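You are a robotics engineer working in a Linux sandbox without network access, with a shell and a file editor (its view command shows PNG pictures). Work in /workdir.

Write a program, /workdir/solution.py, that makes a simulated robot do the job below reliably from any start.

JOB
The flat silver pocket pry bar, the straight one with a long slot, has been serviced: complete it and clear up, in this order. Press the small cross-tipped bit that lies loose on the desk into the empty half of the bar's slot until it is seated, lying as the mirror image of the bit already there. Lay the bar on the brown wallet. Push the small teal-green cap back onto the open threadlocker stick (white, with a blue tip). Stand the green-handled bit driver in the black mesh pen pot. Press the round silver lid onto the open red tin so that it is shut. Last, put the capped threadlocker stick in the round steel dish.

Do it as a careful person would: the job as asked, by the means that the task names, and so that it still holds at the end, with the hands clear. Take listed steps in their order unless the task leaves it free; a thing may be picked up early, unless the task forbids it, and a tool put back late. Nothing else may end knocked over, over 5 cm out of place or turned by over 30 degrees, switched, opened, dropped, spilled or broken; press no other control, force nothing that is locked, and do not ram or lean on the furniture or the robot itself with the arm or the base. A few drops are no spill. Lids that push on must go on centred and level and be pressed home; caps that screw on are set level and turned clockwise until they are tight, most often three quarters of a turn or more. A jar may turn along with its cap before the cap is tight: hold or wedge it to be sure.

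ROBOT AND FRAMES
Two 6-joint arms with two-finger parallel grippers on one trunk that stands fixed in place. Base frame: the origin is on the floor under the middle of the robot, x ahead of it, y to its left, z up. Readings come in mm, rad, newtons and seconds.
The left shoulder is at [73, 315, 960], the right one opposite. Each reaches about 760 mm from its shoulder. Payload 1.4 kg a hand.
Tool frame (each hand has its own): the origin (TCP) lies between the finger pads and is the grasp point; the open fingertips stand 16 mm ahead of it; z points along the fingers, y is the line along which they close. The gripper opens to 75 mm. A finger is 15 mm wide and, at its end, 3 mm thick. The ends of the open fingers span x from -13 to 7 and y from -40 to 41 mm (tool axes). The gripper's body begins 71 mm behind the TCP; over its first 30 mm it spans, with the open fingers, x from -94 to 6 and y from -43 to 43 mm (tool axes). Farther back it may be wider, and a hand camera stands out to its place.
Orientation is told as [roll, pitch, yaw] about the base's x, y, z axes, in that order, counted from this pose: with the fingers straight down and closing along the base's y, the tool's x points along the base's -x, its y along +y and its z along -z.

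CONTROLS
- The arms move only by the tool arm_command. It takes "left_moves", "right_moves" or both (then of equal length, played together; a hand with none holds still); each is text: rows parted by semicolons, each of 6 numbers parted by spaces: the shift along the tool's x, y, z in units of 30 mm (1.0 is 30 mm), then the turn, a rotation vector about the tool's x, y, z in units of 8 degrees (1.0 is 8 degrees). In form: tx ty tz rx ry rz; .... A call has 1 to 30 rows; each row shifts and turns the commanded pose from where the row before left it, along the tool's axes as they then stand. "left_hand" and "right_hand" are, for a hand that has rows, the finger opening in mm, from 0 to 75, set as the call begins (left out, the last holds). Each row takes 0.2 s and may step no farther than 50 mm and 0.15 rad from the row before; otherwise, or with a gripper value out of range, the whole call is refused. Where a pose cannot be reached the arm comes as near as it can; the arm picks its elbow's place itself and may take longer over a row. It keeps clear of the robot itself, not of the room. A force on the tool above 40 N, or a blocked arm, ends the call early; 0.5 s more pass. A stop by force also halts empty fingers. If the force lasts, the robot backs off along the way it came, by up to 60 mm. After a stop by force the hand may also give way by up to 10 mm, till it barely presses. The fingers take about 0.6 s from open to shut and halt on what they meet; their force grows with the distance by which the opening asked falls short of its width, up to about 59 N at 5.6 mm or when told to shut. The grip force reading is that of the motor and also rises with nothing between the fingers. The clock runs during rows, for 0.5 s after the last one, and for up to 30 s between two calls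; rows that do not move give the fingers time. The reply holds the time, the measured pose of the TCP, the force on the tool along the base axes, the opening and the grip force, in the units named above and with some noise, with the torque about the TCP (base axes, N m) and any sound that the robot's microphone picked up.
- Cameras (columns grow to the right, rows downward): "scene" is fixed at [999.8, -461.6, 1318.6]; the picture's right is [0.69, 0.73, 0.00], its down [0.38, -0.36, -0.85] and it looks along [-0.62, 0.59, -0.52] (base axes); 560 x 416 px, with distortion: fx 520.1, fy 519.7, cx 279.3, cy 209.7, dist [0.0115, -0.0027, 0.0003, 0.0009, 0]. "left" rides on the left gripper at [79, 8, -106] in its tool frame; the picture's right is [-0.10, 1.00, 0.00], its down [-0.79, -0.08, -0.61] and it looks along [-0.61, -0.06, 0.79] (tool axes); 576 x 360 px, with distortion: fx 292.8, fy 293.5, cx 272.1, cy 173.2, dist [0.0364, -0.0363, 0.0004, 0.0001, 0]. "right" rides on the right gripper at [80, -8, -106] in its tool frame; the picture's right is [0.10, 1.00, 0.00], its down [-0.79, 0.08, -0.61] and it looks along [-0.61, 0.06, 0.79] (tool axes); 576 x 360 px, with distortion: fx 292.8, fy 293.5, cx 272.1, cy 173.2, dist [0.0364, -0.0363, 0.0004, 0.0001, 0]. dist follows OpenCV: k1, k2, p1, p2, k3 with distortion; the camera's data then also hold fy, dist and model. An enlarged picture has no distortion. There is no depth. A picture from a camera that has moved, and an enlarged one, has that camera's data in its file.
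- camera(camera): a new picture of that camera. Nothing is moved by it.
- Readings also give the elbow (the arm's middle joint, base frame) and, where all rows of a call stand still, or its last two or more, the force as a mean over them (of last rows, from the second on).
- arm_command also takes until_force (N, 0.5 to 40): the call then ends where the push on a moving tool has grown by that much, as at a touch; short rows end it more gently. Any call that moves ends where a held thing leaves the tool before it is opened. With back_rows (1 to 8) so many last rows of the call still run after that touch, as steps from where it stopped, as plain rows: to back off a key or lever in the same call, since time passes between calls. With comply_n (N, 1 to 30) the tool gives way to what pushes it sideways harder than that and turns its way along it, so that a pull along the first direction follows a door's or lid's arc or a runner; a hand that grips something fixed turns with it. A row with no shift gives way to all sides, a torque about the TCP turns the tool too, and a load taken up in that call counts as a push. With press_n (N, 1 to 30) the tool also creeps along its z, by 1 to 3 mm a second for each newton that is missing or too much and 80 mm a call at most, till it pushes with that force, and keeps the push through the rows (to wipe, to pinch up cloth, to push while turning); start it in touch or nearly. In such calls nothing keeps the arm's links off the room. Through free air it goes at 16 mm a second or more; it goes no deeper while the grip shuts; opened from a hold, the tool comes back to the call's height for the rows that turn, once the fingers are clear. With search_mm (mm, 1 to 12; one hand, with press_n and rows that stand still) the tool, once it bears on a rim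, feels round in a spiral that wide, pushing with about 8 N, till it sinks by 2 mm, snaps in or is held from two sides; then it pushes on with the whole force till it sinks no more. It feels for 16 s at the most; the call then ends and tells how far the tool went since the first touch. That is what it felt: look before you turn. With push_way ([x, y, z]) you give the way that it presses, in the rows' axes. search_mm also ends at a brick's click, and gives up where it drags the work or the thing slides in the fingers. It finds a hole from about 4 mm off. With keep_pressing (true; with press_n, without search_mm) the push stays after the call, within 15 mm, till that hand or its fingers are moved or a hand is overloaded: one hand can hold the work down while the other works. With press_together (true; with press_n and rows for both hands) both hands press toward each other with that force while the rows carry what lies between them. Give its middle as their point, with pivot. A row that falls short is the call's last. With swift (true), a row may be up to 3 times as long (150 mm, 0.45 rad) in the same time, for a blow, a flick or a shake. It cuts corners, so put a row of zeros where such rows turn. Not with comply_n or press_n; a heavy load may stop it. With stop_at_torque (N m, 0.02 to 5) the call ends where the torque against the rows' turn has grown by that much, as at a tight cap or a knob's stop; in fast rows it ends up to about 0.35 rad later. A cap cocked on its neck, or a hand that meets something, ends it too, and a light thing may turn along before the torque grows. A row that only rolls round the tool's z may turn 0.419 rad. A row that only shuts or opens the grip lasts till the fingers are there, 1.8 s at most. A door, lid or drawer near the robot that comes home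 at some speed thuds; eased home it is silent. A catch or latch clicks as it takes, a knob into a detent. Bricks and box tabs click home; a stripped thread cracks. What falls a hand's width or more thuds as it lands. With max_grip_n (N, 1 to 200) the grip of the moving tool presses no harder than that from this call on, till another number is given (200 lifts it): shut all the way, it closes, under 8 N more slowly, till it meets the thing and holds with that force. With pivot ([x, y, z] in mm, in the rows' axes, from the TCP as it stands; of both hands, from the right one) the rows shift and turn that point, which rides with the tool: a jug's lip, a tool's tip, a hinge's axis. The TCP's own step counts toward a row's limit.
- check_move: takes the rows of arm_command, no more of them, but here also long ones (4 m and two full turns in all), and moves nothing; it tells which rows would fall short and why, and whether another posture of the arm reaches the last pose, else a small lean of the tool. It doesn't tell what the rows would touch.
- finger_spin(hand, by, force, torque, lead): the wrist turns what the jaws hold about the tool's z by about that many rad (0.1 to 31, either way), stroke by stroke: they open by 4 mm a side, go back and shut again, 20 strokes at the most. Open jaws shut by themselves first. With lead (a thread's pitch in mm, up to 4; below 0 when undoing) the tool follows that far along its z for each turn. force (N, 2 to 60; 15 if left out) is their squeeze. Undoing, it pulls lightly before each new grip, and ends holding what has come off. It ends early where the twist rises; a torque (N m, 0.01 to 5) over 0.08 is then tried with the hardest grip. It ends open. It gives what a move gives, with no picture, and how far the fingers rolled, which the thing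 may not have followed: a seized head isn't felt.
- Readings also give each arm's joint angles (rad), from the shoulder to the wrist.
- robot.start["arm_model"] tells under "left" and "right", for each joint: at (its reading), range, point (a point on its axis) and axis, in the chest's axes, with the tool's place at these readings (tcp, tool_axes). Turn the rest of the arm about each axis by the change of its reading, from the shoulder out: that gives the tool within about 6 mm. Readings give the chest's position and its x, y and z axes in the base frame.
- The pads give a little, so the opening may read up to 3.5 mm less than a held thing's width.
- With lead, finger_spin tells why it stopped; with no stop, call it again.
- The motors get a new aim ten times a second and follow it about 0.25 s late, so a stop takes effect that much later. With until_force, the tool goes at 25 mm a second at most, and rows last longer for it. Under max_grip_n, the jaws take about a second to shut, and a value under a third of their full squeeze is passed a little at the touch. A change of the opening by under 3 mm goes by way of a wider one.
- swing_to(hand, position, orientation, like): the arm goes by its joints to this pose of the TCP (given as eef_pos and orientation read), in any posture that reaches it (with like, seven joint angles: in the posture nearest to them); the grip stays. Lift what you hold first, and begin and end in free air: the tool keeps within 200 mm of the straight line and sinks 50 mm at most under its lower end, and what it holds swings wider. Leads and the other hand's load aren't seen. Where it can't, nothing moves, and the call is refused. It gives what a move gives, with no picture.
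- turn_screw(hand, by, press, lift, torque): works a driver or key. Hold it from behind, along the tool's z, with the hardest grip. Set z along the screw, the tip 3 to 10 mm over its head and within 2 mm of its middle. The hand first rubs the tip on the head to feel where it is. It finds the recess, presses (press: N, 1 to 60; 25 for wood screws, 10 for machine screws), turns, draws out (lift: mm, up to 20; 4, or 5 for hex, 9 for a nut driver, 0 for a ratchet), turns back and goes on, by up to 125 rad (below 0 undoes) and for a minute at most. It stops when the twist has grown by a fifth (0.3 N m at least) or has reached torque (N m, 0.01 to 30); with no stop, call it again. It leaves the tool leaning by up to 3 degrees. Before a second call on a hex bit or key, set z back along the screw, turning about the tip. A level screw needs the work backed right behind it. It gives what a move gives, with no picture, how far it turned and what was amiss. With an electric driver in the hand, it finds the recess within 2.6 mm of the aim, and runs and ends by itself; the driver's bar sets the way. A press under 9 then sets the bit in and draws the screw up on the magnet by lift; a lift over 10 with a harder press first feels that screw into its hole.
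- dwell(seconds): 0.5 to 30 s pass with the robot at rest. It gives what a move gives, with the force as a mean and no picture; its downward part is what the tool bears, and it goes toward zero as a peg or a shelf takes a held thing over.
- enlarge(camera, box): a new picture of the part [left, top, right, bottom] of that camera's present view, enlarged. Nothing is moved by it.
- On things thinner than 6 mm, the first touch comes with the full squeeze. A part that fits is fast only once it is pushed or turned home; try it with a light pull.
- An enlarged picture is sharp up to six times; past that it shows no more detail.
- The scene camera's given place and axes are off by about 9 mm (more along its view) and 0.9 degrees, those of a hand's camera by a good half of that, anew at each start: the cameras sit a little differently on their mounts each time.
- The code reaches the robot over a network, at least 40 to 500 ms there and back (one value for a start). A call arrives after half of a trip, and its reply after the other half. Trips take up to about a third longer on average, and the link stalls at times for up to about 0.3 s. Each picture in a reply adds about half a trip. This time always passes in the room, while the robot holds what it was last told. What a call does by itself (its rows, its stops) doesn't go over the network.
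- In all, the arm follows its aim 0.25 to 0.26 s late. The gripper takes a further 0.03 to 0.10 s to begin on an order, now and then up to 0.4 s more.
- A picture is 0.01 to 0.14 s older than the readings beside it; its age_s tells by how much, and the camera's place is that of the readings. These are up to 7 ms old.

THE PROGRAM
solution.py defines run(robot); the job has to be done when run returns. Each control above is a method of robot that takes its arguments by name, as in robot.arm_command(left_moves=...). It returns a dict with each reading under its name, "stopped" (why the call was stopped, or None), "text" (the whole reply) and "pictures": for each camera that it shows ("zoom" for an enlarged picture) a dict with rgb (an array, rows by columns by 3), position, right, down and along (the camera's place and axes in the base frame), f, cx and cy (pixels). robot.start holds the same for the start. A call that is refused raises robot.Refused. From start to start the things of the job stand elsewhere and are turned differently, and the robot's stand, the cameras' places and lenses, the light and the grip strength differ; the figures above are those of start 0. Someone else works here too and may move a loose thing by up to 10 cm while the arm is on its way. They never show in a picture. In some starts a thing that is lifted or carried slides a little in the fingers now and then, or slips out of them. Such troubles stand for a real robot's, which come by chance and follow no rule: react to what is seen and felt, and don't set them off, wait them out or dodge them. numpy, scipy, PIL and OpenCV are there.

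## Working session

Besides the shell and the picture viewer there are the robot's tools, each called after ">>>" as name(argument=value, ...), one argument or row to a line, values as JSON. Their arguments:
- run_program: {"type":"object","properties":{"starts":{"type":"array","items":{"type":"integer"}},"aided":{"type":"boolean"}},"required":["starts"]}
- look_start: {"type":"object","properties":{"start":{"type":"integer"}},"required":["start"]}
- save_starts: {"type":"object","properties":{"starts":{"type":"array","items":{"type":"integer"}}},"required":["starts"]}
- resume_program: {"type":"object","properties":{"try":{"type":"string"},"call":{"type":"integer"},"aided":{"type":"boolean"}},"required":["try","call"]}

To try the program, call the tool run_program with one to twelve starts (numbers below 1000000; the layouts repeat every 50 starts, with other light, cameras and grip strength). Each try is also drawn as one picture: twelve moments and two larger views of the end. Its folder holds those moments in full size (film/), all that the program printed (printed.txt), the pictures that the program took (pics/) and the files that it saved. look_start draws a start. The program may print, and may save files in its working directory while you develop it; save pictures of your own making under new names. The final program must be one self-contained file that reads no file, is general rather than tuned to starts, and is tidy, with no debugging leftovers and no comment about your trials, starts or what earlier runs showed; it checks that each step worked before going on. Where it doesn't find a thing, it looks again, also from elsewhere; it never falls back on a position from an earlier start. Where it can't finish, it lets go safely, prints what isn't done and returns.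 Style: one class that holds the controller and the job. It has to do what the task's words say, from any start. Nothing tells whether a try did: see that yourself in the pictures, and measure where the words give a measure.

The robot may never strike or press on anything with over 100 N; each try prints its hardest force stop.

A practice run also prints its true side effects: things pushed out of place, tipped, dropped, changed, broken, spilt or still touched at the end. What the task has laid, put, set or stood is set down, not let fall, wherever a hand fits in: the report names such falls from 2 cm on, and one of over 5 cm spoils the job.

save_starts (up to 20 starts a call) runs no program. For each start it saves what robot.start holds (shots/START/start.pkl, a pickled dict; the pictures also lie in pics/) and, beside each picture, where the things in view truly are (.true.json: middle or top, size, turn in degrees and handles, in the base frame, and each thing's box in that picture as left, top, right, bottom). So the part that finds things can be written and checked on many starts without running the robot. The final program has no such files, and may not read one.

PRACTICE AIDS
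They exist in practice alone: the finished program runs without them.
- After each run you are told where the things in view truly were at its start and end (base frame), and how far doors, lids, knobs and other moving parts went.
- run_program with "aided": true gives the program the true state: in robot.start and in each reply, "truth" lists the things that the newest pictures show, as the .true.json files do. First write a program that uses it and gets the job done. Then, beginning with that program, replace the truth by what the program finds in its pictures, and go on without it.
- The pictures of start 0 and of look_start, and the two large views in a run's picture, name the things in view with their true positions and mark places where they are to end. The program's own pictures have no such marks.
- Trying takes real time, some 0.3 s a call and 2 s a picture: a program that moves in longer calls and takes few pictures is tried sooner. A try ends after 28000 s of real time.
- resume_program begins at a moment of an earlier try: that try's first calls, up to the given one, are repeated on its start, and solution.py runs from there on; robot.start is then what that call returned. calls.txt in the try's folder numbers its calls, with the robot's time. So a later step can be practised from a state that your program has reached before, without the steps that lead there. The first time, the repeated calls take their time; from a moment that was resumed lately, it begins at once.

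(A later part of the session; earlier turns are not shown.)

```bash
cd /workdir && wc dev/src/*.py && cat dev/src/10_head.py
```

```text
  164   743  5572 dev/src/10_head.py
  110   797  6170 dev/src/20_shapes.py
  206  1315 10901 dev/src/30_model.py
  160  1141  9865 dev/src/40_see.py
  158   944  8582 dev/src/50_move.py
   71   421  3668 dev/src/60_look.py
  122   693  6105 dev/src/70_handle.py
  991  6054 50863 total
"""Complete the serviced pry bar and clear the desk.

The arms are soft and their readings are off by some degrees, so the program keeps one
Kalman filter over the error of each arm, the mounts of the hand cameras and the poses of
all things. It is fed by fitting outlines of the things to the hand cameras' pictures.
Units are mm, rad and N; a pose is a 4 x 4 matrix.
"""
from types import SimpleNamespace

import cv2
import numpy as np
from numpy.lib.stride_tricks import sliding_window_view
from scipy.spatial import ConvexHull
from scipy.spatial.transform import Rotation

DEG = np.pi / 180
DESK = 760.0
HANDS = ("left", "right")
JOINTS = [0, 1, 3, 4, 5, 6]
X, Y, Z = np.eye(3)


# ---------------------------------------------------------------- geometry

def spin(vector):
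    """Rotation matrices from rotation vectors."""
    vector = np.asarray(vector, float)
    return Rotation.from_rotvec(vector.reshape(-1, 3)).as_matrix().reshape(vector.shape + (3,))


def frame(place=(0, 0, 0), axes=np.eye(3)):
    place = np.asarray(place, float)
    pose = np.zeros(np.broadcast_shapes(place.shape[:-1], axes.shape[:-2]) + (4, 4))
    pose[..., :3, :3], pose[..., :3, 3], pose[..., 3, 3] = axes, place, 1
    return pose


def turned(axis, angle, point=(0, 0, 0)):
    """The turn about an axis through a point."""
    axes = spin(np.multiply.outer(angle, axis))
    return frame(point - axes @ np.asarray(point, float), axes)


def inverse(pose):
    return np.linalg.inv(pose)


def carry(pose, points):
    """Points given in a pose's frame, told in the frame of its parent."""
    return points @ np.swapaxes(pose[..., :3, :3], -1, -2) + pose[..., None, :3, 3]


def nudged(pose, change):
    """A pose shifted and turned about its own origin, along its parent's axes."""
    return frame(pose[..., :3, 3] + change[..., :3], spin(change[..., 3:]) @ pose[..., :3, :3])


def change_from(old, new):
    """The inverse of nudged."""
    axes = new[..., :3, :3] @ np.swapaxes(old[..., :3, :3], -1, -2)
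    turn = Rotation.from_matrix(axes.reshape(-1, 3, 3)).as_rotvec().reshape(axes.shape[:-1])
    return np.concatenate([new[..., :3, 3] - old[..., :3, 3], turn], -1)


def raised(pose, height):
    return frame(np.multiply.outer(height, Z)) @ pose


def pointing(yaw, tilt=0.0, lean=0.0):
    """Tool axes: fingers down, tilted about their closing line, leaned across it, yawed."""
    return turned(Z, yaw) @ turned(X, lean) @ turned(-Y, tilt) @ np.diag([-1.0, 1, -1, 1])


def heading(vector):
    return np.arctan2(vector[..., 1], vector[..., 0])


def wrap(angle):
    return (angle + np.pi) % (2 * np.pi) - np.pi


def norm(vector):
    return np.linalg.norm(vector, axis=-1)


def combinations(*ranges):
    return [grid.ravel() for grid in np.meshgrid(*ranges, indexing="ij")]


def ring(radius, z, x=0.0, y=0.0, sides=48):
    angle = np.linspace(0, 2 * np.pi, sides + 1)
    return np.c_[x + radius * np.cos(angle), y + radius * np.sin(angle), np.full(sides + 1, z)]


def lathe(*profile):
    """Rings about z, each given as (radius, z)."""
    return np.vstack([ring(radius, z) for radius, z in profile])


def spindle(*profile, sides=24):
    """Rings about x, each given as (radius, x)."""
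    return np.vstack([ring(radius, x, sides=sides)[:, [2, 0, 1]] for radius, x in profile])


def flat(z, *corners):
    return np.array([(x, y, z) for x, y in corners], float)


def both_sides(z, *corners):
    return flat(z, *corners), flat(z, *corners) * [1, -1, 1]


def block(xs, ys, zs):
    return np.transpose(combinations(xs, ys, zs)).astype(float)


def solid(points):
    """A convex body: its corners and its faces' planes."""
    planes = np.unique(ConvexHull(points).equations.round(4), axis=0)
    return SimpleNamespace(points=points, planes=planes)


def hidden_by(body, eye, points, margin):
    """Whether the body, grown by the margin, lies between the eye and each point."""
    at_eye = body.planes[:, :3] @ eye + body.planes[:, 3] - margin
    slope = (points - eye) @ body.planes[:, :3].T
    crossing = -at_eye / np.where(slope == 0, 1e-9, slope)
    enters = np.where(slope < 0, crossing, 0).max(1)
    leaves = np.where(slope >= 0, crossing, 1).min(1)
    return np.maximum(enters, 0) < np.minimum(leaves, 1)


def project(view, points):
    """Pixels of points given in the camera's frame."""
    return view.f * points[..., :2] / np.maximum(points[..., 2:], 1.0) + view.centre


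def pixel_motion(view, points, origin):
    """How the pixels of points move as their body is nudged about its origin."""
    x, y, z = points.T
    lens = np.zeros((len(points), 2, 3))
    lens[:, 0, 0] = lens[:, 1, 1] = view.f / z
    lens[:, 0, 2], lens[:, 1, 2] = -view.f * x / z ** 2, -view.f * y / z ** 2
    return np.concatenate([lens, np.cross((points - origin)[:, None], lens)], 2)


def sample(image, pixels):
    pixels = pixels.astype(np.float32)
    return cv2.remap(image, pixels[..., 0], pixels[..., 1], cv2.INTER_LINEAR,
                     borderMode=cv2.BORDER_REPLICATE)


def edge_field(image, blur):
    """Per pixel, the doubled angle of the gradient; strong edges all count alike."""
    smooth = cv2.GaussianBlur(image, (0, 0), blur)
    across, down = cv2.Sobel(smooth, cv2.CV_32F, 1, 0), cv2.Sobel(smooth, cv2.CV_32F, 0, 1)
    xx, xy, yy = (across * across).mean(2), (across * down).mean(2), (down * down).mean(2)
    return np.dstack([xx - yy, 2 * xy]) / (xx + yy + 3 * np.median(xx + yy) + 0.02)[..., None]


def doubled(normals):
    return np.c_[normals[:, 0] ** 2 - normals[:, 1] ** 2, 2 * normals[:, 0] * normals[:, 1]]
```

```bash
cd /workdir && cat dev/src/20_shapes.py dev/src/30_model.py
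```

```text
# ---------------------------------------------------------------- the things

def shape(solids, lines=(), near=(), far=(), grain=0.5, silhouette=True, hollow=False, radius=0):
    """Convex bodies and the lines that show on them; of some rings only one half shows."""
    points = np.vstack(solids)
    return SimpleNamespace(
        solids=[solid(s) for s in solids], grain=grain, silhouette=silhouette, hollow=hollow,
        lines=[(line, half) for group, half in ((lines, 0), (near, 1), (far, -1)) for line in group],
        points=points, radius=radius, top=points[:, 2].max(),
        middle=(points.min(0) + points.max(0)) / 2, half=np.ptp(points, axis=0) / 2)


def finger(side, width):
    """One finger in three pieces, its end first, in the tool's frame."""
    def section(z, back, thickness):
        return block([back, 7.0], side * (width / 2 + np.array([0, thickness])), [z])
    sections = [section(16, -4.2, 2.7), section(-4, -22, 6.0), section(-14, -31, 7.7),
                section(-71, -94, 26)]
    return [np.vstack(pair) for pair in zip(sections, sections[1:])]


def hand_points(width):
    """Points all over the fingers, the gripper's body, the camera and the wrist."""
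    edges = [np.linspace(piece[:4], piece[4:], count).reshape(-1, 3)
             for side in (-1, 1) for piece, count in zip(finger(side, width), (4, 2, 5))]
    return np.vstack([*edges, block([-94, -60, -26, 8], [-48, -24, 0, 24, 48], [-71, -101]),
                      block([40, 68, 88, 108], [-28, 0, 28], [-98, -138]),
                      *(ring(42, z, -44, sides=8) for z in (-140, -180, -220, -260))])


def hull_points(form):
    """A few points that span a thing."""
    if form.radius:
        return np.vstack([ring(form.radius, z, sides=10) for z in np.linspace(0, form.top, 3)])
    return form.middle + form.half * block(np.linspace(-1, 1, 9), [-1, 1], [-1, 1])


PALM = block([-94, 8], [-50, 50], [-101, -68])
FINGERTIP = np.array([1.4, 0, 16.0])

# Each thing as it rests on the desk, with its origin under its middle. The bar's x points to
# its prying end; that of the bit and the driver points to the tip.
SHAPES = {
    "bar": shape(
        [np.vstack([block([-78, 63], [-9, 9], [0, 7]), block([78], [-9, 9], [0, 0.8]),
                    block([-78, 47.5], [-9, 9], [9.5])])],
        [ring(4.1, 9.8, 48.8, sides=16), ring(4.1, 9.8, -36.5, 0.9, sides=16),
         ring(4.1, 9.8, -61.3, sides=16), ring(4, 9.5, -52.9, sides=6),
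         *both_sides(7.2, (53, 8.8), (62.7, 8.8), (62.7, 0)),
         *both_sides(9.5, (-30.9, 0), (-30.9, 2.2), (-24, 2.2), (-24, 4), (-21.7, 6.3), (34.3, 6.3),
                     (36.6, 4), (36.6, 2.2), (43.3, 2.2), (43.3, 0)),
         *both_sides(9.5, (-48, 8.8), (-77.7, 8.8), (-77.7, 2.5), (-67.4, 2.5), (-67.4, 0)),
         flat(9.5, (-48, 8.8), (47, 8.8)), flat(9.5, (47, -8.8), (-30.5, -8.8), (-40.3, -3))],
        silhouette=False),
    "bit": shape(
        [spindle((3.67, -12.5), (3.67, -1.3), sides=6) + 3.18 * Z,
         spindle((3.0, -1.3), (3.0, 6), (0.5, 12.5)) + 3.18 * Z],
        both_sides(6.36, (-12.5, 0), (-12.5, 1.83), (-1.3, 1.83), (-1.3, 0)), grain=0.25),
    "wallet": shape(
        [np.vstack([block([-54.5, 54.5], [-42, 42], [2, 16]), block([-51, 51], [-46, 46], [2, 16]),
                    block([-51, 51], [-42, 42], [0, 18])])], grain=1),
    "cap": shape([lathe((10, 0), (10, 23), (9, 24))], near=[ring(9, 24)], grain=0.4, radius=10),
    "stick": shape([lathe((7.4, 62.8), (7.4, 67.3), (6.7, 68)), lathe((8.6, 55.6), (8.6, 62.8)),
                    lathe((10, 0), (10, 55.6))], grain=0.4, radius=10),
    "capped stick": shape([lathe((10, 55.6), (10, 78.6), (9, 79.6)), lathe((10, 0), (10, 55.6))],
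                          near=[ring(9, 79.6)], grain=0.4, radius=10),
    "driver": shape(
        [spindle((9, -59), (12.2, -52), (12.3, -17), (9, -3)) + 11.5 * Z,
         spindle((9, -3), (10, 17)) + 11.5 * Z, spindle((3.1, 17), (3.1, 41)) + 11.5 * Z,
         spindle((4.9, 41), (4.9, 61)) + 11.5 * Z]),
    "pot": shape([lathe((39, 0), (40, 97))], near=[ring(38, 98), ring(40, 93)], far=[ring(38, 94)],
                 grain=1, hollow=True, radius=40),
    "tin": shape([lathe((36.5, 0), (36.5, 56.5))], near=[ring(28.1, 52.5)], far=[ring(28.3, 49)],
                 hollow=True, radius=36.5),
    "lid": shape([lathe((34, 6.2), (34, 7))], far=[ring(27.7, 7)], radius=34),
    "dish": shape([lathe((64, 0), (73, 42))], [ring(73, 41.5)], far=[ring(64, 1.5)],
                  grain=1, silhouette=False, hollow=True, radius=73),
}
HOMES = {"bit": "bar", "bar": "wallet", "cap": "stick", "driver": "pot", "lid": "tin",
         "capped stick": "dish"}
WALLS = {"pot": 3, "dish": 9}
SEAT = frame([23.6, 0, 2.7], spin(np.pi * Z))


# Postures from which each hand's camera sees its side of the desk.
SURVEY = {
    "left": [(0.33, 0.22, 1.57, 1.37, 1.57, -0.35), (0.31, 0.15, 1.65, 1.24, 1.51, 0.44),
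             (0.74, -0.18, 1.27, 1.45, 1.46, 1.36), (0.16, 0.29, 1.03, 1.27, 1.22, 1.51)],
    "right": [(0.09, 0.51, 1.16, 1.45, 1.25, 0.63), (0.61, 0.34, 1.21, 1.45, 1.89, -0.08),
              (0.08, 0.12, 1.36, 1.44, 1.49, -1.02), (0.27, 0.41, 0.71, 1.20, 1.50, -1.60)],
}


def grip_of(spots, width, opening, force, depth, floor, rise, tilts, leans=(0,)):
    """How a thing is held. Each spot is (x, y, z, cost); depth counts from the fingertips,
    which stay this far above its floor; rise is the height from which it comes down at its home."""
    return SimpleNamespace(**locals())


GRIPS = {
    "bit": grip_of([(-6.9, 0, 3.2, 0)], 7.3, 18, 25, 3, 0, 30, range(-10, 41, 5), range(-12, 13, 3)),
    "bar": grip_of([(0, 0, 4.5, 0), (-15, 0, 4.5, 0.5), (15, 0, 4.5, 0.5)], 18, 36, 45, 3, 1.5, 30,
                   range(-10, 51, 5), range(-12, 13, 3)),
    "cap": grip_of([(0, 0, 14, 0)], 20, 38, 45, 8, 4, 40, range(0, 61, 5)),
    "driver": grip_of([(-45, 0, 11.5, 0), (-35, 0, 11.5, 0.4)], 24.5, 46, 55, 8, 3, 115,
                      range(-30, 61, 10), range(-30, 31, 15)),
    "lid": grip_of([(0, 0, 6.6, 0)], 68, 75, 30, 3.5, 2, 30, range(-10, 31, 5)),
    "capped stick": grip_of([(0, 0, 46, 0)], 20, 38, 45, 8, 4, 65, range(0, 71, 5)),
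}

# The state of the filter. For each arm: offsets and gravity flex of the joints, the pose of
# its foot and of its camera, and a small error that belongs to the present posture alone.
OFFSET, FLEX, FOOT, MOUNT, LOCAL = (slice(k, k + 6) for k in range(0, 30, 6))
ARM_SPREAD = np.r_[np.array([0.8, 1.2, 1.5, 3.5, 1.3, 2.2]) * DEG,
                   np.array([0, 0.05, 0.15, 0.25, 0.3, 0]) * DEG,
                   14, 4, 5, 0.5 * DEG, 0.8 * DEG, 0,
                   5, 5, 5, np.full(3, 0.5 * DEG),
                   np.full(3, 0.6), np.full(3, 0.15 * DEG)]
USUAL_FLEX = np.array([0, 0.06, 0.0, 0.35, 0.75, 0]) * DEG
TAKEN = np.r_[1.5, 0.5, 1.0, 1.5 * DEG, 3 * DEG, 1.5 * DEG]
SLID = np.r_[1.0, 0.2, 1.0, 0.5 * DEG, 2 * DEG, 0.5 * DEG]
SHIFTED = np.r_[4, 4, 0, 0, 0, 4 * DEG]
LYING = np.r_[25, 25, 0.1, 0.2 * DEG, 0.2 * DEG, 0.3]

# The joints: how far a command has to lead them to break loose and to keep them going, how
# much one jog scatters, and their stiffness in N mm per rad.
STICKING = np.array([0.4, 1.0, 0.8, 0.55, 0.5, 0.6]) * DEG
SLIDING = np.array([0.15, 0.6, 0.45, 0.35, 0.3, 0.25]) * DEG
JUMP = np.array([0.1, 0.16, 0.16, 0.13, 0.13, 0.2]) * DEG
STIFFNESS = np.array([80, 80, 80, 10, 10, 10]) * 1000.0
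ROW_UNITS = np.r_[np.full(3, 30.0), np.full(3, 8 * DEG)]


class Setback(Exception):
    """A step that did not go as planned."""


class Missing(Setback):
    """A thing is not where it was believed to be."""


class Job:
    def __init__(self, robot):
        self.robot = robot
        self.readings = dict(robot.start)
        self.arm = {hand: self.read_arm(hand) for hand in HANDS}
        self.part = {hand: slice(30 * k, 30 * k + 30) for k, hand in enumerate(HANDS)}
        self.part.update({name: slice(60 + 6 * k, 66 + 6 * k) for k, name in enumerate(SHAPES)})
        self.state = np.zeros(60 + 6 * len(SHAPES))
        self.cover = np.diag(np.r_[ARM_SPREAD, ARM_SPREAD, np.zeros(6 * len(SHAPES))] ** 2)
        self.anchor = {}
        self.holder = {}

    # ------------------------------------------------------------ kinematics

    def read_arm(self, hand):
        """What the start tells of an arm, and what the program has to remember of it."""
        model, chest = self.readings["arm_model"][hand], np.array(self.readings["chest position"])
        axes = np.array(model["axis"])[JOINTS]
        tool_axes = Rotation.from_matrix(np.transpose(model["tool_axes"])).as_matrix()
        arm = SimpleNamespace(at=np.array(model["at"])[JOINTS], axes=axes / norm(axes)[:, None],
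                              limits=np.array(model["range"])[JOINTS],
                              points=np.array(model["point"])[JOINTS] + chest,
                              tool=frame(model["tcp"] + chest, tool_axes))
        arm.mount = inverse(arm.tool) @ self.camera_pose(self.readings["pictures"][hand])
        picture = self.readings["pictures"][hand]
        arm.lens = SimpleNamespace(f=picture["f"], centre=np.array([picture["cx"], picture["cy"]]),
                                   size=np.array(picture["rgb"].shape[1::-1]))
        arm.aim, arm.seen_from, arm.side = arm.tool, arm.at, np.sign(arm.points[0, 1])
        arm.opening, arm.jog, arm.parked = 75.0, (STICKING + SLIDING) / 2, False
        return arm

    @staticmethod
    def camera_pose(picture):
        axes = np.transpose([picture["right"], picture["down"], picture["along"]])
        return frame(picture["position"], Rotation.from_matrix(axes).as_matrix())

    def links(self, hand, joints):
        """How each link has moved since the start, at these joint angles."""
        arm, moved = self.arm[hand], [np.eye(4)]
        for k in range(6):
            moved.append(moved[-1] @ turned(arm.axes[k], joints[..., k] - arm.at[k], arm.points[k]))
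        return moved[1:]

    def forward(self, hand, joints):
        return self.links(hand, joints)[-1] @ self.arm[hand].tool

    def jacobian(self, hand, joints, point):
        """The change of pose, at a point that rides with the tool, per radian of each joint."""
        arm, links = self.arm[hand], np.array(self.links(hand, joints))
        axes = (links[:, :3, :3] @ arm.axes[..., None])[..., 0]
        return np.c_[np.cross(axes, point - carry(links, arm.points[:, None])[:, 0]), axes].T

    def solve(self, hand, poses):
        """Joint angles for tool poses, and the room left to the nearest limit (< 0: none)."""
        arm = self.arm[hand]
        foot, pitch_axis, swing_axis, roll_axis = arm.points[0], *arm.axes[[1, 4, 5]]
        wrist = arm.points[5] + roll_axis * ((arm.points[4] - arm.points[5]) @ roll_axis)
        ahead = np.cross(pitch_axis, Z)
        shoulder, elbow, pitch, end = ((p - foot) @ ahead + 1j * p[2] for p in (*arm.points[1:4], wrist))
        upper, fore, last = elbow - shoulder, pitch - elbow, end - pitch

        moved = poses @ inverse(arm.tool)
        goal = moved[..., :3, :3] @ wrist + moved[..., :3, 3]
        azimuth = heading(goal - foot)
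        along = poses[..., :3, 2]
        down = along[..., 0] * np.cos(azimuth) + along[..., 1] * np.sin(azimuth) + 1j * along[..., 2]
        down = down / np.maximum(abs(down), 1e-9)
        span = norm((goal - foot)[..., :2]) + 1j * goal[..., 2] - abs(last) * down - shoulder
        cosine = (abs(span) ** 2 + abs(upper) ** 2 - abs(fore) ** 2) / (2 * abs(span) * abs(upper))
        new_upper = abs(upper) * np.exp(1j * (np.angle(span) + np.arccos(np.clip(cosine, -1, 1))))
        first, second, third = (np.angle(old / new) for old, new in (
            (upper, new_upper), (fore, span - new_upper), (last, down + 1e-12)))
        swing = azimuth - heading(ahead)
        rest = inverse(turned(Z, swing) @ turned(pitch_axis, third))[..., :3, :3] @ moved[..., :3, :3]
        rolled, swung = rest @ roll_axis, swing_axis @ rest
        joints = arm.at + np.stack([
            swing * arm.axes[0, 2], first, second - first, third - second,
            np.arctan2(np.cross(roll_axis, rolled) @ swing_axis, rolled @ roll_axis),
            np.arctan2(np.cross(swung, swing_axis) @ roll_axis, swung @ swing_axis)], -1)
        middle, half = arm.limits.mean(1), np.diff(arm.limits)[:, 0] / 2
        joints = middle + wrap(joints - middle)
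        room = (half - abs(joints - middle) - [0, 0, 0.15, 0, 0.15, 0]).min(-1)
        return joints, np.where(cosine < 1, room, -1.0)

    def gravity_torques(self, hand, joints):
        """Roughly what each joint bears, in N m."""
        arm, links = self.arm[hand], self.links(hand, joints)
        spots = [(link @ np.r_[point, 1])[..., :3] for link, point in zip(links, arm.points)]
        palm = (links[5] @ arm.tool @ [-44, 0, -90, 1])[..., :3]
        masses = [(1.4, (spots[1] + spots[2]) / 2), (1.0, (spots[2] + spots[3]) / 2),
                  (0.45, spots[4]), (0.4, spots[5]), (0.9, palm)]
        return np.stack([sum(np.cross(spot - spots[k], -0.0098 * kg * Z) for kg, spot in masses[max(k - 1, 0):])
                         [..., None, :] @ (links[k][..., :3, :3] @ arm.axes[k])[..., None]
                         for k in range(6)], -1)[..., 0, 0, :]

    # ------------------------------------------------------------ the filter

    def read_pose(self, hand):
        axes = Rotation.from_euler("xyz", self.readings[hand + "_orientation"]).as_matrix()
        return frame(self.readings[hand + "_eef_pos"], axes) @ pointing(0.0)

    def joints(self, hand):
        return self.solve(hand, self.read_pose(hand))[0]

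    def width(self, hand):
        """The opening of the fingers; free ones are where they were sent."""
        reading, asked = self.readings[hand + "_width"], self.arm[hand].opening
        return asked if abs(reading - asked) < 0.8 else reading

    def tool(self, hand, joints=None, state=None):
        """Where the tool truly is when the joints read so."""
        joints = self.joints(hand) if joints is None else joints
        error = (self.state if state is None else state)[..., self.part[hand]]
        flex = (USUAL_FLEX + error[..., FLEX]) * self.gravity_torques(hand, joints)
        foot = frame(self.arm[hand].points[0])
        pose = self.forward(hand, joints + error[..., OFFSET] + flex)
        return nudged(nudged(foot, error[..., FOOT]) @ inverse(foot) @ pose, error[..., LOCAL])

    def joints_for(self, hand, poses, rounds=3):
        """The readings at which the tool truly has these poses, and the room left."""
        wanted = poses @ inverse(self.tool(hand)) @ self.read_pose(hand)
        for _ in range(rounds):
            joints = self.solve(hand, wanted)[0]
            wanted = nudged(poses, change_from(self.tool(hand, joints), self.forward(hand, joints)))
        return self.solve(hand, wanted)

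    def eye(self, view, state=None):
        state = self.state if state is None else state
        mount = nudged(self.arm[view.hand].mount, state[..., self.part[view.hand]][..., MOUNT])
        return self.tool(view.hand, view.joints, state) @ mount

    def in_parent(self, name, state=None):
        """A thing's pose in the base frame or, while it is held, in the tool's frame."""
        return nudged(self.anchor[name], (self.state if state is None else state)[..., self.part[name]])

    def pose(self, name, state=None, view=None):
        if name == "fingers":
            return self.tool(view.hand, view.joints, state)
        hand = self.holder.get(name)
        if hand is None:
            return self.in_parent(name, state)
        joints = view.joints if view and view.hand == hand else None
        return self.tool(hand, joints, state) @ self.in_parent(name, state)

    def linearise(self, pose_of, state):
        """A pose that depends on the state, and how it changes with it."""
        step = 1e-5
        poses = pose_of(state + step * np.eye(len(state) + 1, len(state), -1))
        return poses[0], change_from(poses[0], poses[1:]).T / step

    def believe(self, name, pose, spread=LYING):
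        """Start afresh with a thing at this pose in its parent's frame."""
        part = self.part[name]
        self.anchor[name], self.state[part] = pose, 0
        self.cover[part], self.cover[:, part] = 0, 0
        self.doubt(name, spread)

    def doubt(self, name, spread):
        self.cover[self.part[name], self.part[name]] += np.diag(np.square(spread))

    def forget(self, name):
        self.anchor.pop(name, None)
        self.holder.pop(name, None)

    def visit(self, hand, joints):
        """The error of the last posture fades with the way that the joints have gone."""
        way = norm(joints - self.arm[hand].seen_from)
        keep = np.exp(-way / 0.5) * (1.0 if way < 0.001 else 0.97)
        local = np.arange(len(self.state))[self.part[hand]][LOCAL]
        self.state[local] *= keep
        self.cover[local] *= keep
        self.cover[:, local] *= keep
        self.cover[local, local] += (1 - keep ** 2) * ARM_SPREAD[LOCAL] ** 2
        self.arm[hand].seen_from = joints
```

```bash
cd /workdir && cat dev/src/40_see.py dev/src/50_move.py
```

```text
    # ------------------------------------------------------------ fitting outlines

    def as_view(self, hand, picture):
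        """A hand camera's picture without distortion, with the arm's posture at the time."""
        image, f, centre = picture["rgb"], picture["f"], np.array([picture["cx"], picture["cy"]])
        if "dist" in picture:
            lens, plain = (np.array([[f, 0, centre[0]], [0, fy, centre[1]], [0, 0, 1]])
                           for fy in (picture["fy"], f))
            maps = cv2.initUndistortRectifyMap(lens, np.array(picture["dist"], float), None, plain,
                                               image.shape[1::-1], cv2.CV_32FC1)
            image = cv2.remap(image, *maps, cv2.INTER_CUBIC, borderMode=cv2.BORDER_REPLICATE)
        joints = self.solve(hand, self.camera_pose(picture) @ inverse(self.arm[hand].mount))[0]
        return SimpleNamespace(hand=hand, joints=joints, width=self.width(hand), f=f, centre=centre,
                               size=np.array(image.shape[1::-1]), rgb=image,
                               tones=np.sqrt(image.astype(np.float32) + 4), fields={})

    def shape_of(self, name, view):
        if name == "fingers":
            return shape([finger(side, view.width)[0] for side in (-1, 1)])
        return SHAPES[name]

    def blockers(self, name, view, state):
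        """The bodies that may stand in front of a thing, each with its pose."""
        tool = self.tool(view.hand, view.joints, state)
        parts = [part for side in (-1, 1) for part in finger(side, view.width)[name == "fingers":]]
        bodies = [(solid(part), tool) for part in parts + [PALM]]
        for other in set(self.anchor) - {name, HOMES.get(name)}:
            bodies += [(body, self.pose(other, state, view)) for body in SHAPES[other].solids]
        return bodies

    def outline(self, name, view, state, pose=None):
        """Points on the edges of a thing that the view should show, and the edges' directions."""
        form, eye = self.shape_of(name, view), self.eye(view, state)
        pose = self.pose(name, state, view) if pose is None else pose
        seen = inverse(eye) @ pose
        lines = list(form.lines)
        for body in form.solids if form.silhouette else ():
            hull = cv2.convexHull(project(view, carry(seen, body.points)).astype(np.float32),
                                  returnPoints=False)[:, 0]
            lines.append((body.points[np.r_[hull, hull[0]]], 0))
        ways = [np.r_[0, np.cumsum(norm(np.diff(project(view, carry(seen, line)), axis=0)))]
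                for line, _ in lines]
        spacing = np.clip(sum(way[-1] for way in ways) / 220, 2.0, 9.0)
        points, directions = [], []
        for (line, half), way in zip(lines, ways):
            marks = np.arange(spacing / 2, way[-1], spacing)
            spots = np.transpose([np.interp(marks, way, values) for values in line.T])
            facing = half * np.sum(spots[:, :2] * (inverse(seen)[:2, 3] - spots[:, :2]), 1) >= 0
            points.append(spots[facing])
            directions.append(np.diff(line, axis=0)[np.searchsorted(way, marks[facing]) - 1])
        points, directions = np.vstack(points), np.vstack(directions)
        pixels = project(view, carry(seen, points))
        shown = np.all((pixels > 4) & (pixels < view.size - 5), 1) & (carry(seen, points)[:, 2] > 30)
        bodies = [(body, pose, -0.3) for body in form.solids if not form.hollow]
        bodies += [(body, where, 1.0) for body, where in self.blockers(name, view, state)]
        for body, where, margin in bodies:
            back = inverse(where)
            shown[shown] = ~hidden_by(body, (back @ eye)[:3, 3], carry(back @ pose, points[shown]), margin)
        return points[shown], directions[shown] / norm(directions[shown])[:, None], shown.mean()

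    @staticmethod
    def traced(view, seen, points, directions):
        """Pixels and normals of an outline."""
        pixels = project(view, carry(seen, points))
        along = project(view, carry(seen, points + 0.05 * directions)) - pixels
        return pixels, along[:, ::-1] * [-1, 1] / np.maximum(norm(along), 1e-9)[:, None]

    @staticmethod
    def slide_outline(view, pixels, normals, motions, reach, shrink):
        """Shift an outline, and turn and stretch it by its likely motions, onto the edges."""
        if shrink not in view.fields:
            small = cv2.resize(view.tones, None, fx=1 / shrink, fy=1 / shrink, interpolation=cv2.INTER_AREA)
            view.fields[shrink] = edge_field(small, 0.9)
        reach, pad = int(np.ceil(reach / shrink)), int(np.ceil(reach / shrink)) + 1
        field = np.pad(view.fields[shrink].transpose(2, 0, 1), ((0, 0), (pad, pad), (pad, pad)))
        windows = sliding_window_view(field, (2 * reach + 1,) * 2, (1, 2))
        bends, sizes, _ = np.linalg.svd((motions - motions.mean(0)).reshape(-1, 6), full_matrices=False)
        bends = (bends * sizes).T[:2].reshape(2, -1, 2)
        counts = np.minimum(1.3 * norm(bends).max(1) / shrink, [14, 4]).astype(int)
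        wanted, best = doubled(normals).T.astype(np.float32).ravel() / len(pixels), (-np.inf, pixels)
        for amounts in zip(*combinations(*(np.arange(-n, n + 1) * 2.5 / (n + 0.5) for n in counts))):
            bent = pixels + np.tensordot(amounts, bends, 1)
            column, row = np.clip(np.round((bent + 0.5) / shrink + 0.5), 0, np.array(windows.shape[2:0:-1]) - 1).T
            scores = wanted @ windows[:, row.astype(int), column.astype(int)].reshape(len(wanted), -1)
            score = scores.max() - 0.003 * np.dot(amounts, amounts)
            if score > best[0]:
                best = score, bent + shrink * (np.array(divmod(scores.argmax(), 2 * reach + 1))[::-1] - reach)
        return best

    @staticmethod
    def nearest_edges(view, pixels, normals, reach):
        """How far along its normal the edge lies from each pixel, and how clear it is (0 to 1)."""
        offsets = np.arange(-10, 10.01, 0.25)
        across = pixels[:, None] + offsets[:, None] * normals[:, None]
        along = normals[:, None, ::-1] * [-1, 1] * min(view.f / 500, 2.0)
        profile = sum(sample(view.tones, across + k * along) for k in range(-2, 3)) / 5
        profile = cv2.GaussianBlur(profile, (15, 1), 2.5)
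        slope = norm(np.gradient(profile, axis=1)) * 4
        peaks = (slope >= np.roll(slope, 1, 1)) & (slope > np.roll(slope, -1, 1))
        clear = slope ** 2 / (slope ** 2 + (2 * np.median(slope) + 0.03) ** 2)
        best = (peaks * np.sqrt(slope) * clear * np.exp(-0.5 * (offsets / reach) ** 2)).argmax(1)
        return offsets[best], clear[np.arange(len(best)), best]

    def match(self, name, view, reach=2.0):
        """Fit a thing's outline to a view, within reach (mm) of where it is believed to be.

        Gives the filter's state as this would leave it, the share of the outline that lies on
        edges, and the surprise at the result; None if too little of the thing is in view.
        """
        def seen_at(states):
            return inverse(self.eye(view, states)) @ self.pose(name, states, view)

        def weigh(rows, misses, weights):
            facts = rows.T @ (weights[:, None] * rows)
            gain = self.cover @ slopes.T @ np.linalg.inv(np.eye(6) + facts @ spread)
            pull = rows.T @ (weights * misses) + facts @ slopes @ (state - self.state)
            return self.state + gain @ pull, gain @ facts @ slopes

        self.visit(view.hand, view.joints)
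        state = self.state
        seen, slopes = self.linearise(seen_at, state)
        spread = slopes @ self.cover @ slopes.T
        points, directions, share = self.outline(name, view, state)
        if len(points) < 12 or share < 0.12:
            return None
        depth = carry(seen, points)[:, 2].mean()
        pixels, normals = self.traced(view, seen, points, directions)
        motions = pixel_motion(view, carry(seen, points), seen[:3, 3]) @ np.linalg.cholesky(
            spread + 1e-12 * np.eye(6))
        reach = min(reach * view.f / depth + 2.5 * norm(motions.mean(0)).max(), 30 * view.f / depth)
        shrink = max(round(self.shape_of(name, view).grain * view.f / depth), int(reach / 45) + 1)
        score, goal = self.slide_outline(view, pixels, normals, motions, reach, shrink)
        for search in (0, 0, 3.5, 2.5, 2.0, 1.5):
            if search in (3.5, 2.0):
                points, directions, share = self.outline(name, view, state)
                if len(points) < 12:
                    return None
            pixels, normals = self.traced(view, seen, points, directions)
            rows = pixel_motion(view, carry(seen, points), seen[:3, 3])
            trust = 24 / max(len(points), 24) / (0.4 ** 2 + (0.12 * view.f / depth) ** 2)
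            if search:
                misses, clear = self.nearest_edges(view, pixels, normals, search)
                rows, left = np.einsum("nk,nkj->nj", normals, rows), misses
                for _ in range(3):
                    new, used = weigh(rows, misses, trust * clear / (1 + (2 * left / search) ** 2) ** 2)
                    left = misses - rows @ slopes @ (new - state)
            else:
                new, used = weigh(rows.reshape(-1, 6), (goal - pixels).ravel(), np.full(goal.size, trust / 4))
            state = new
            seen, slopes = self.linearise(seen_at, state)
            spread = slopes @ self.cover @ slopes.T
        moved = slopes @ (state - self.state)
        cover = self.cover - used @ self.cover
        return SimpleNamespace(state=state, cover=(cover + cover.T) / 2, share=share, score=score,
                               quality=np.mean(clear * (abs(left) < 0.7 + 0.1 * view.f / depth)),
                               surprise=moved @ np.linalg.solve(spread + 1e-12 * np.eye(6), moved))

    def accept(self, fit):
        self.state, self.cover = fit.state, fit.cover

    # ------------------------------------------------------------ moving

    def call(self, control, **arguments):
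        reply = getattr(self.robot, control)(**arguments)
        self.readings.update(reply)
        return reply

    def play(self, hand, path, **options):
        """Command these joint angles one after the other, in rows that are short enough."""
        arm, rows = self.arm[hand], []
        arm.parked = False
        for goal in path:
            start = self.solve(hand, arm.aim)[0]
            way = change_from(arm.aim, self.forward(hand, goal))
            count = int(max(norm(way[:3]) / 42, norm(way[3:]) / 0.13)) + 1
            for pose in self.forward(hand, np.linspace(start, goal, count + 1)[1:]):
                step = change_from(np.eye(4), inverse(arm.aim) @ pose) / ROW_UNITS
                rows.append(" ".join(f"{value:.5f}" for value in step))
                arm.aim = pose
        for first in range(0, len(rows), 30):
            moves = {hand + "_moves": ";".join(rows[first:first + 30])}
            stopped = self.call("arm_command", **moves, **options)["stopped"]
            if stopped:
                arm.aim = self.read_pose(hand)
                raise Setback(f"the {hand} arm was stopped: {stopped}")

    def follow(self, hand, route, pace):
        """Go along a route of joint angles, easing in and out, and lead the joints' friction."""
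        route = np.vstack([self.joints(hand), route])
        poses = self.forward(hand, route)
        legs = change_from(poses[:-1], poses[1:])
        way = np.r_[0, np.cumsum(np.maximum(norm(legs[:, :3]), 300 * norm(legs[:, 3:])) + 1e-6)]
        count = int(way[-1] / pace) + 3
        marks = np.cumsum(np.minimum(np.minimum(np.arange(1, count + 1), np.arange(count, 0, -1)), 2.5))
        path = np.transpose([np.interp(marks / marks[-1] * way[-1], way, angles) for angles in route.T])
        lead, path = np.zeros(6), np.vstack([route[0], path])
        for row, step in zip(path[1:], np.diff(path, axis=0)):
            lead = np.clip(lead + 4 * step, -SLIDING, SLIDING)
            row += lead
        self.play(hand, [*path[1:], path[-1]])

    def slide(self, hand, pose, pace=12):
        """Move the tool in a straight line."""
        start = self.tool(hand)
        poses = nudged(start, np.linspace(0, 1, 7)[1:, None] * change_from(start, pose))
        self.follow(hand, self.joints_for(hand, poses)[0], pace)

    def travel(self, hand, pose):
        """Move the tool by its joints, lifted as far as needed to pass over everything."""
        start, goal = self.joints(hand), self.joints_for(hand, pose)[0]
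        best = -np.inf, None
        for lift in np.arange(0, 41, 5) * DEG:
            ends = [np.r_[q[0], max(q[1] - lift, self.arm[hand].limits[1, 0] + 0.05), q[2:]]
                    for q in (start, goal)]
            route = np.vstack([np.linspace(start, ends[0], 5)[1:], np.linspace(*ends, 25)[1:],
                               np.linspace(ends[1], goal, 5)[1:]])
            poses = self.tool(hand, route)
            gaps = self.clearance(poses, self.body(hand))
            away = np.minimum(*(norm(poses[:, :3, 3] - end[:3, 3]) for end in (self.tool(hand), pose)))
            spare = np.min(gaps - np.minimum(0.3 * away, 25))
            best = max(best, (min(spare, 0), route), key=lambda option: option[0])
            if spare >= 0:
                break
        self.follow(hand, best[1], 30 if self.held(hand) else 38)

    def correction(self, hand, pose, within):
        """The step of as few joints as possible toward a pose, and how far off the tool is.

        Joints stick and then jump, so each one that moves adds an error of its own.
        """
        joints = self.joints(hand)
        slopes = self.jacobian(hand, joints, carry(pose, FINGERTIP)[0]) / within[:, None]
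        miss = slopes @ (self.joints_for(hand, pose)[0] - joints)
        best = np.inf, None
        for used in np.transpose(combinations(*[[False, True]] * 6))[1:]:
            step = np.zeros(6)
            step[used] = np.linalg.lstsq(slopes[:, used], miss, rcond=1e-3)[0]
            expected = np.sum((miss - slopes @ step) ** 2) + np.sum((slopes * JUMP * used) ** 2)
            best = min(best, (expected, step), key=lambda option: option[0])
        return best[1], norm(miss)

    def settle(self, hand, pose, across=0.8, height=1.5, angle=1.5 * DEG):
        """Jog the joints until the fingertips are within these distances of a pose."""
        arm = self.arm[hand]
        for _ in range(14):
            step, miss = self.correction(hand, pose, np.r_[across, across, height, np.full(3, angle)])
            if miss < 1:
                return True
            before, sense = self.joints(hand), np.sign(step)
            goal = before + step
            jog = before + sense * np.maximum(abs(step) + SLIDING, arm.jog + abs(step))
            self.play(hand, [jog, goal + sense * SLIDING * np.clip(abs(step) / STICKING, 0, 1), goal, goal])
            short = (goal - self.joints(hand)) * sense
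            arm.jog = np.clip(arm.jog + 0.5 * np.clip(short, -0.3 * DEG, 0.3 * DEG), SLIDING, 2 * STICKING)
        return False

    def press(self, hand, pose, newtons, depth):
        """Push straight down through a pose, harder and harder, but no deeper than this below it."""
        for force in np.arange(3, newtons + 1, 4):
            sunk = pose[2, 3] - self.tool(hand)[2, 3]
            if sunk > depth:
                break
            goal = self.joints_for(hand, raised(pose, -sunk - 1))[0]
            give = -self.jacobian(hand, goal, carry(pose, FINGERTIP)[0])[2] / STIFFNESS
            start, goal = self.solve(hand, self.arm[hand].aim)[0], goal + give * force
            self.play(hand, [*np.linspace(start, goal, 3)[1:], goal])
        sunk = pose[2, 3] - self.tool(hand)[2, 3]
        start = self.solve(hand, self.arm[hand].aim)[0]
        self.play(hand, np.linspace(start, self.joints_for(hand, raised(pose, -sunk))[0], 5)[1:])
        return sunk

    def grip(self, hand, width, **options):
        self.arm[hand].opening = width
        self.play(hand, [self.solve(hand, self.arm[hand].aim)[0]], **{hand + "_hand": float(width)}, **options)

    # ------------------------------------------------------------ planning

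    def held(self, hand):
        return [name for name, holder in self.holder.items() if holder == hand]

    def body(self, hand):
        """Points on the hand and on what it holds."""
        return np.vstack([hand_points(self.width(hand))]
                         + [carry(self.in_parent(name), hull_points(SHAPES[name])) for name in self.held(hand)])

    def clearance(self, poses, points, ignore=()):
        """The least distance from points that ride with each pose to the desk and what rests there."""
        spots = carry(poses, points)
        gap = np.full(len(poses), 99.0) if "desk" in ignore else spots[..., 2].min(1) - DESK
        for name in set(self.anchor) - set(self.holder) - set(ignore):
            form = SHAPES[name]
            local = carry(inverse(self.pose(name)), spots)
            outside = abs(local - form.middle) - form.half
            beside = norm(np.maximum(outside[..., :2], 0)) + np.minimum(outside[..., :2].max(-1), 0)
            if form.radius:
                beside = norm(local[..., :2]) - form.radius
            if name in WALLS:
                beside = np.maximum(beside, -beside - WALLS[name])
            distance = np.hypot(np.maximum(beside, 0), np.maximum(outside[..., 2], 0))
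            gap = np.minimum(gap, (distance + np.minimum(np.maximum(beside, outside[..., 2]), 0)).min(1))
        return gap

    def rate(self, hand, poses, points, ignore=(), rise=30):
        """What it costs to come down to each pose: high near a limit or a thing, else about 0."""
        cost = np.full(len(poses), np.inf)
        room = self.solve(hand, poses @ inverse(self.tool(hand)) @ self.read_pose(hand))[1]
        near = np.flatnonzero(room > -0.15)
        if len(near):
            room = np.minimum(*(self.joints_for(hand, raised(poses[near], z), 1)[1] for z in (0, rise)))
            near, room = near[room > 0.01], room[room > 0.01]
        if len(near):
            high = points[:, 2] < -20
            gap = np.minimum.reduce(
                [self.clearance(raised(poses[near], z), points, (*ignore, "desk")) for z in (0, rise / 2)]
                + [carry(poses[near], points[high])[..., 2].min(1) - DESK])
            cost[near] = np.where(gap > 2, 0.06 / (room + 0.02) + 12 / np.maximum(gap, 2), np.inf)
        return cost
```

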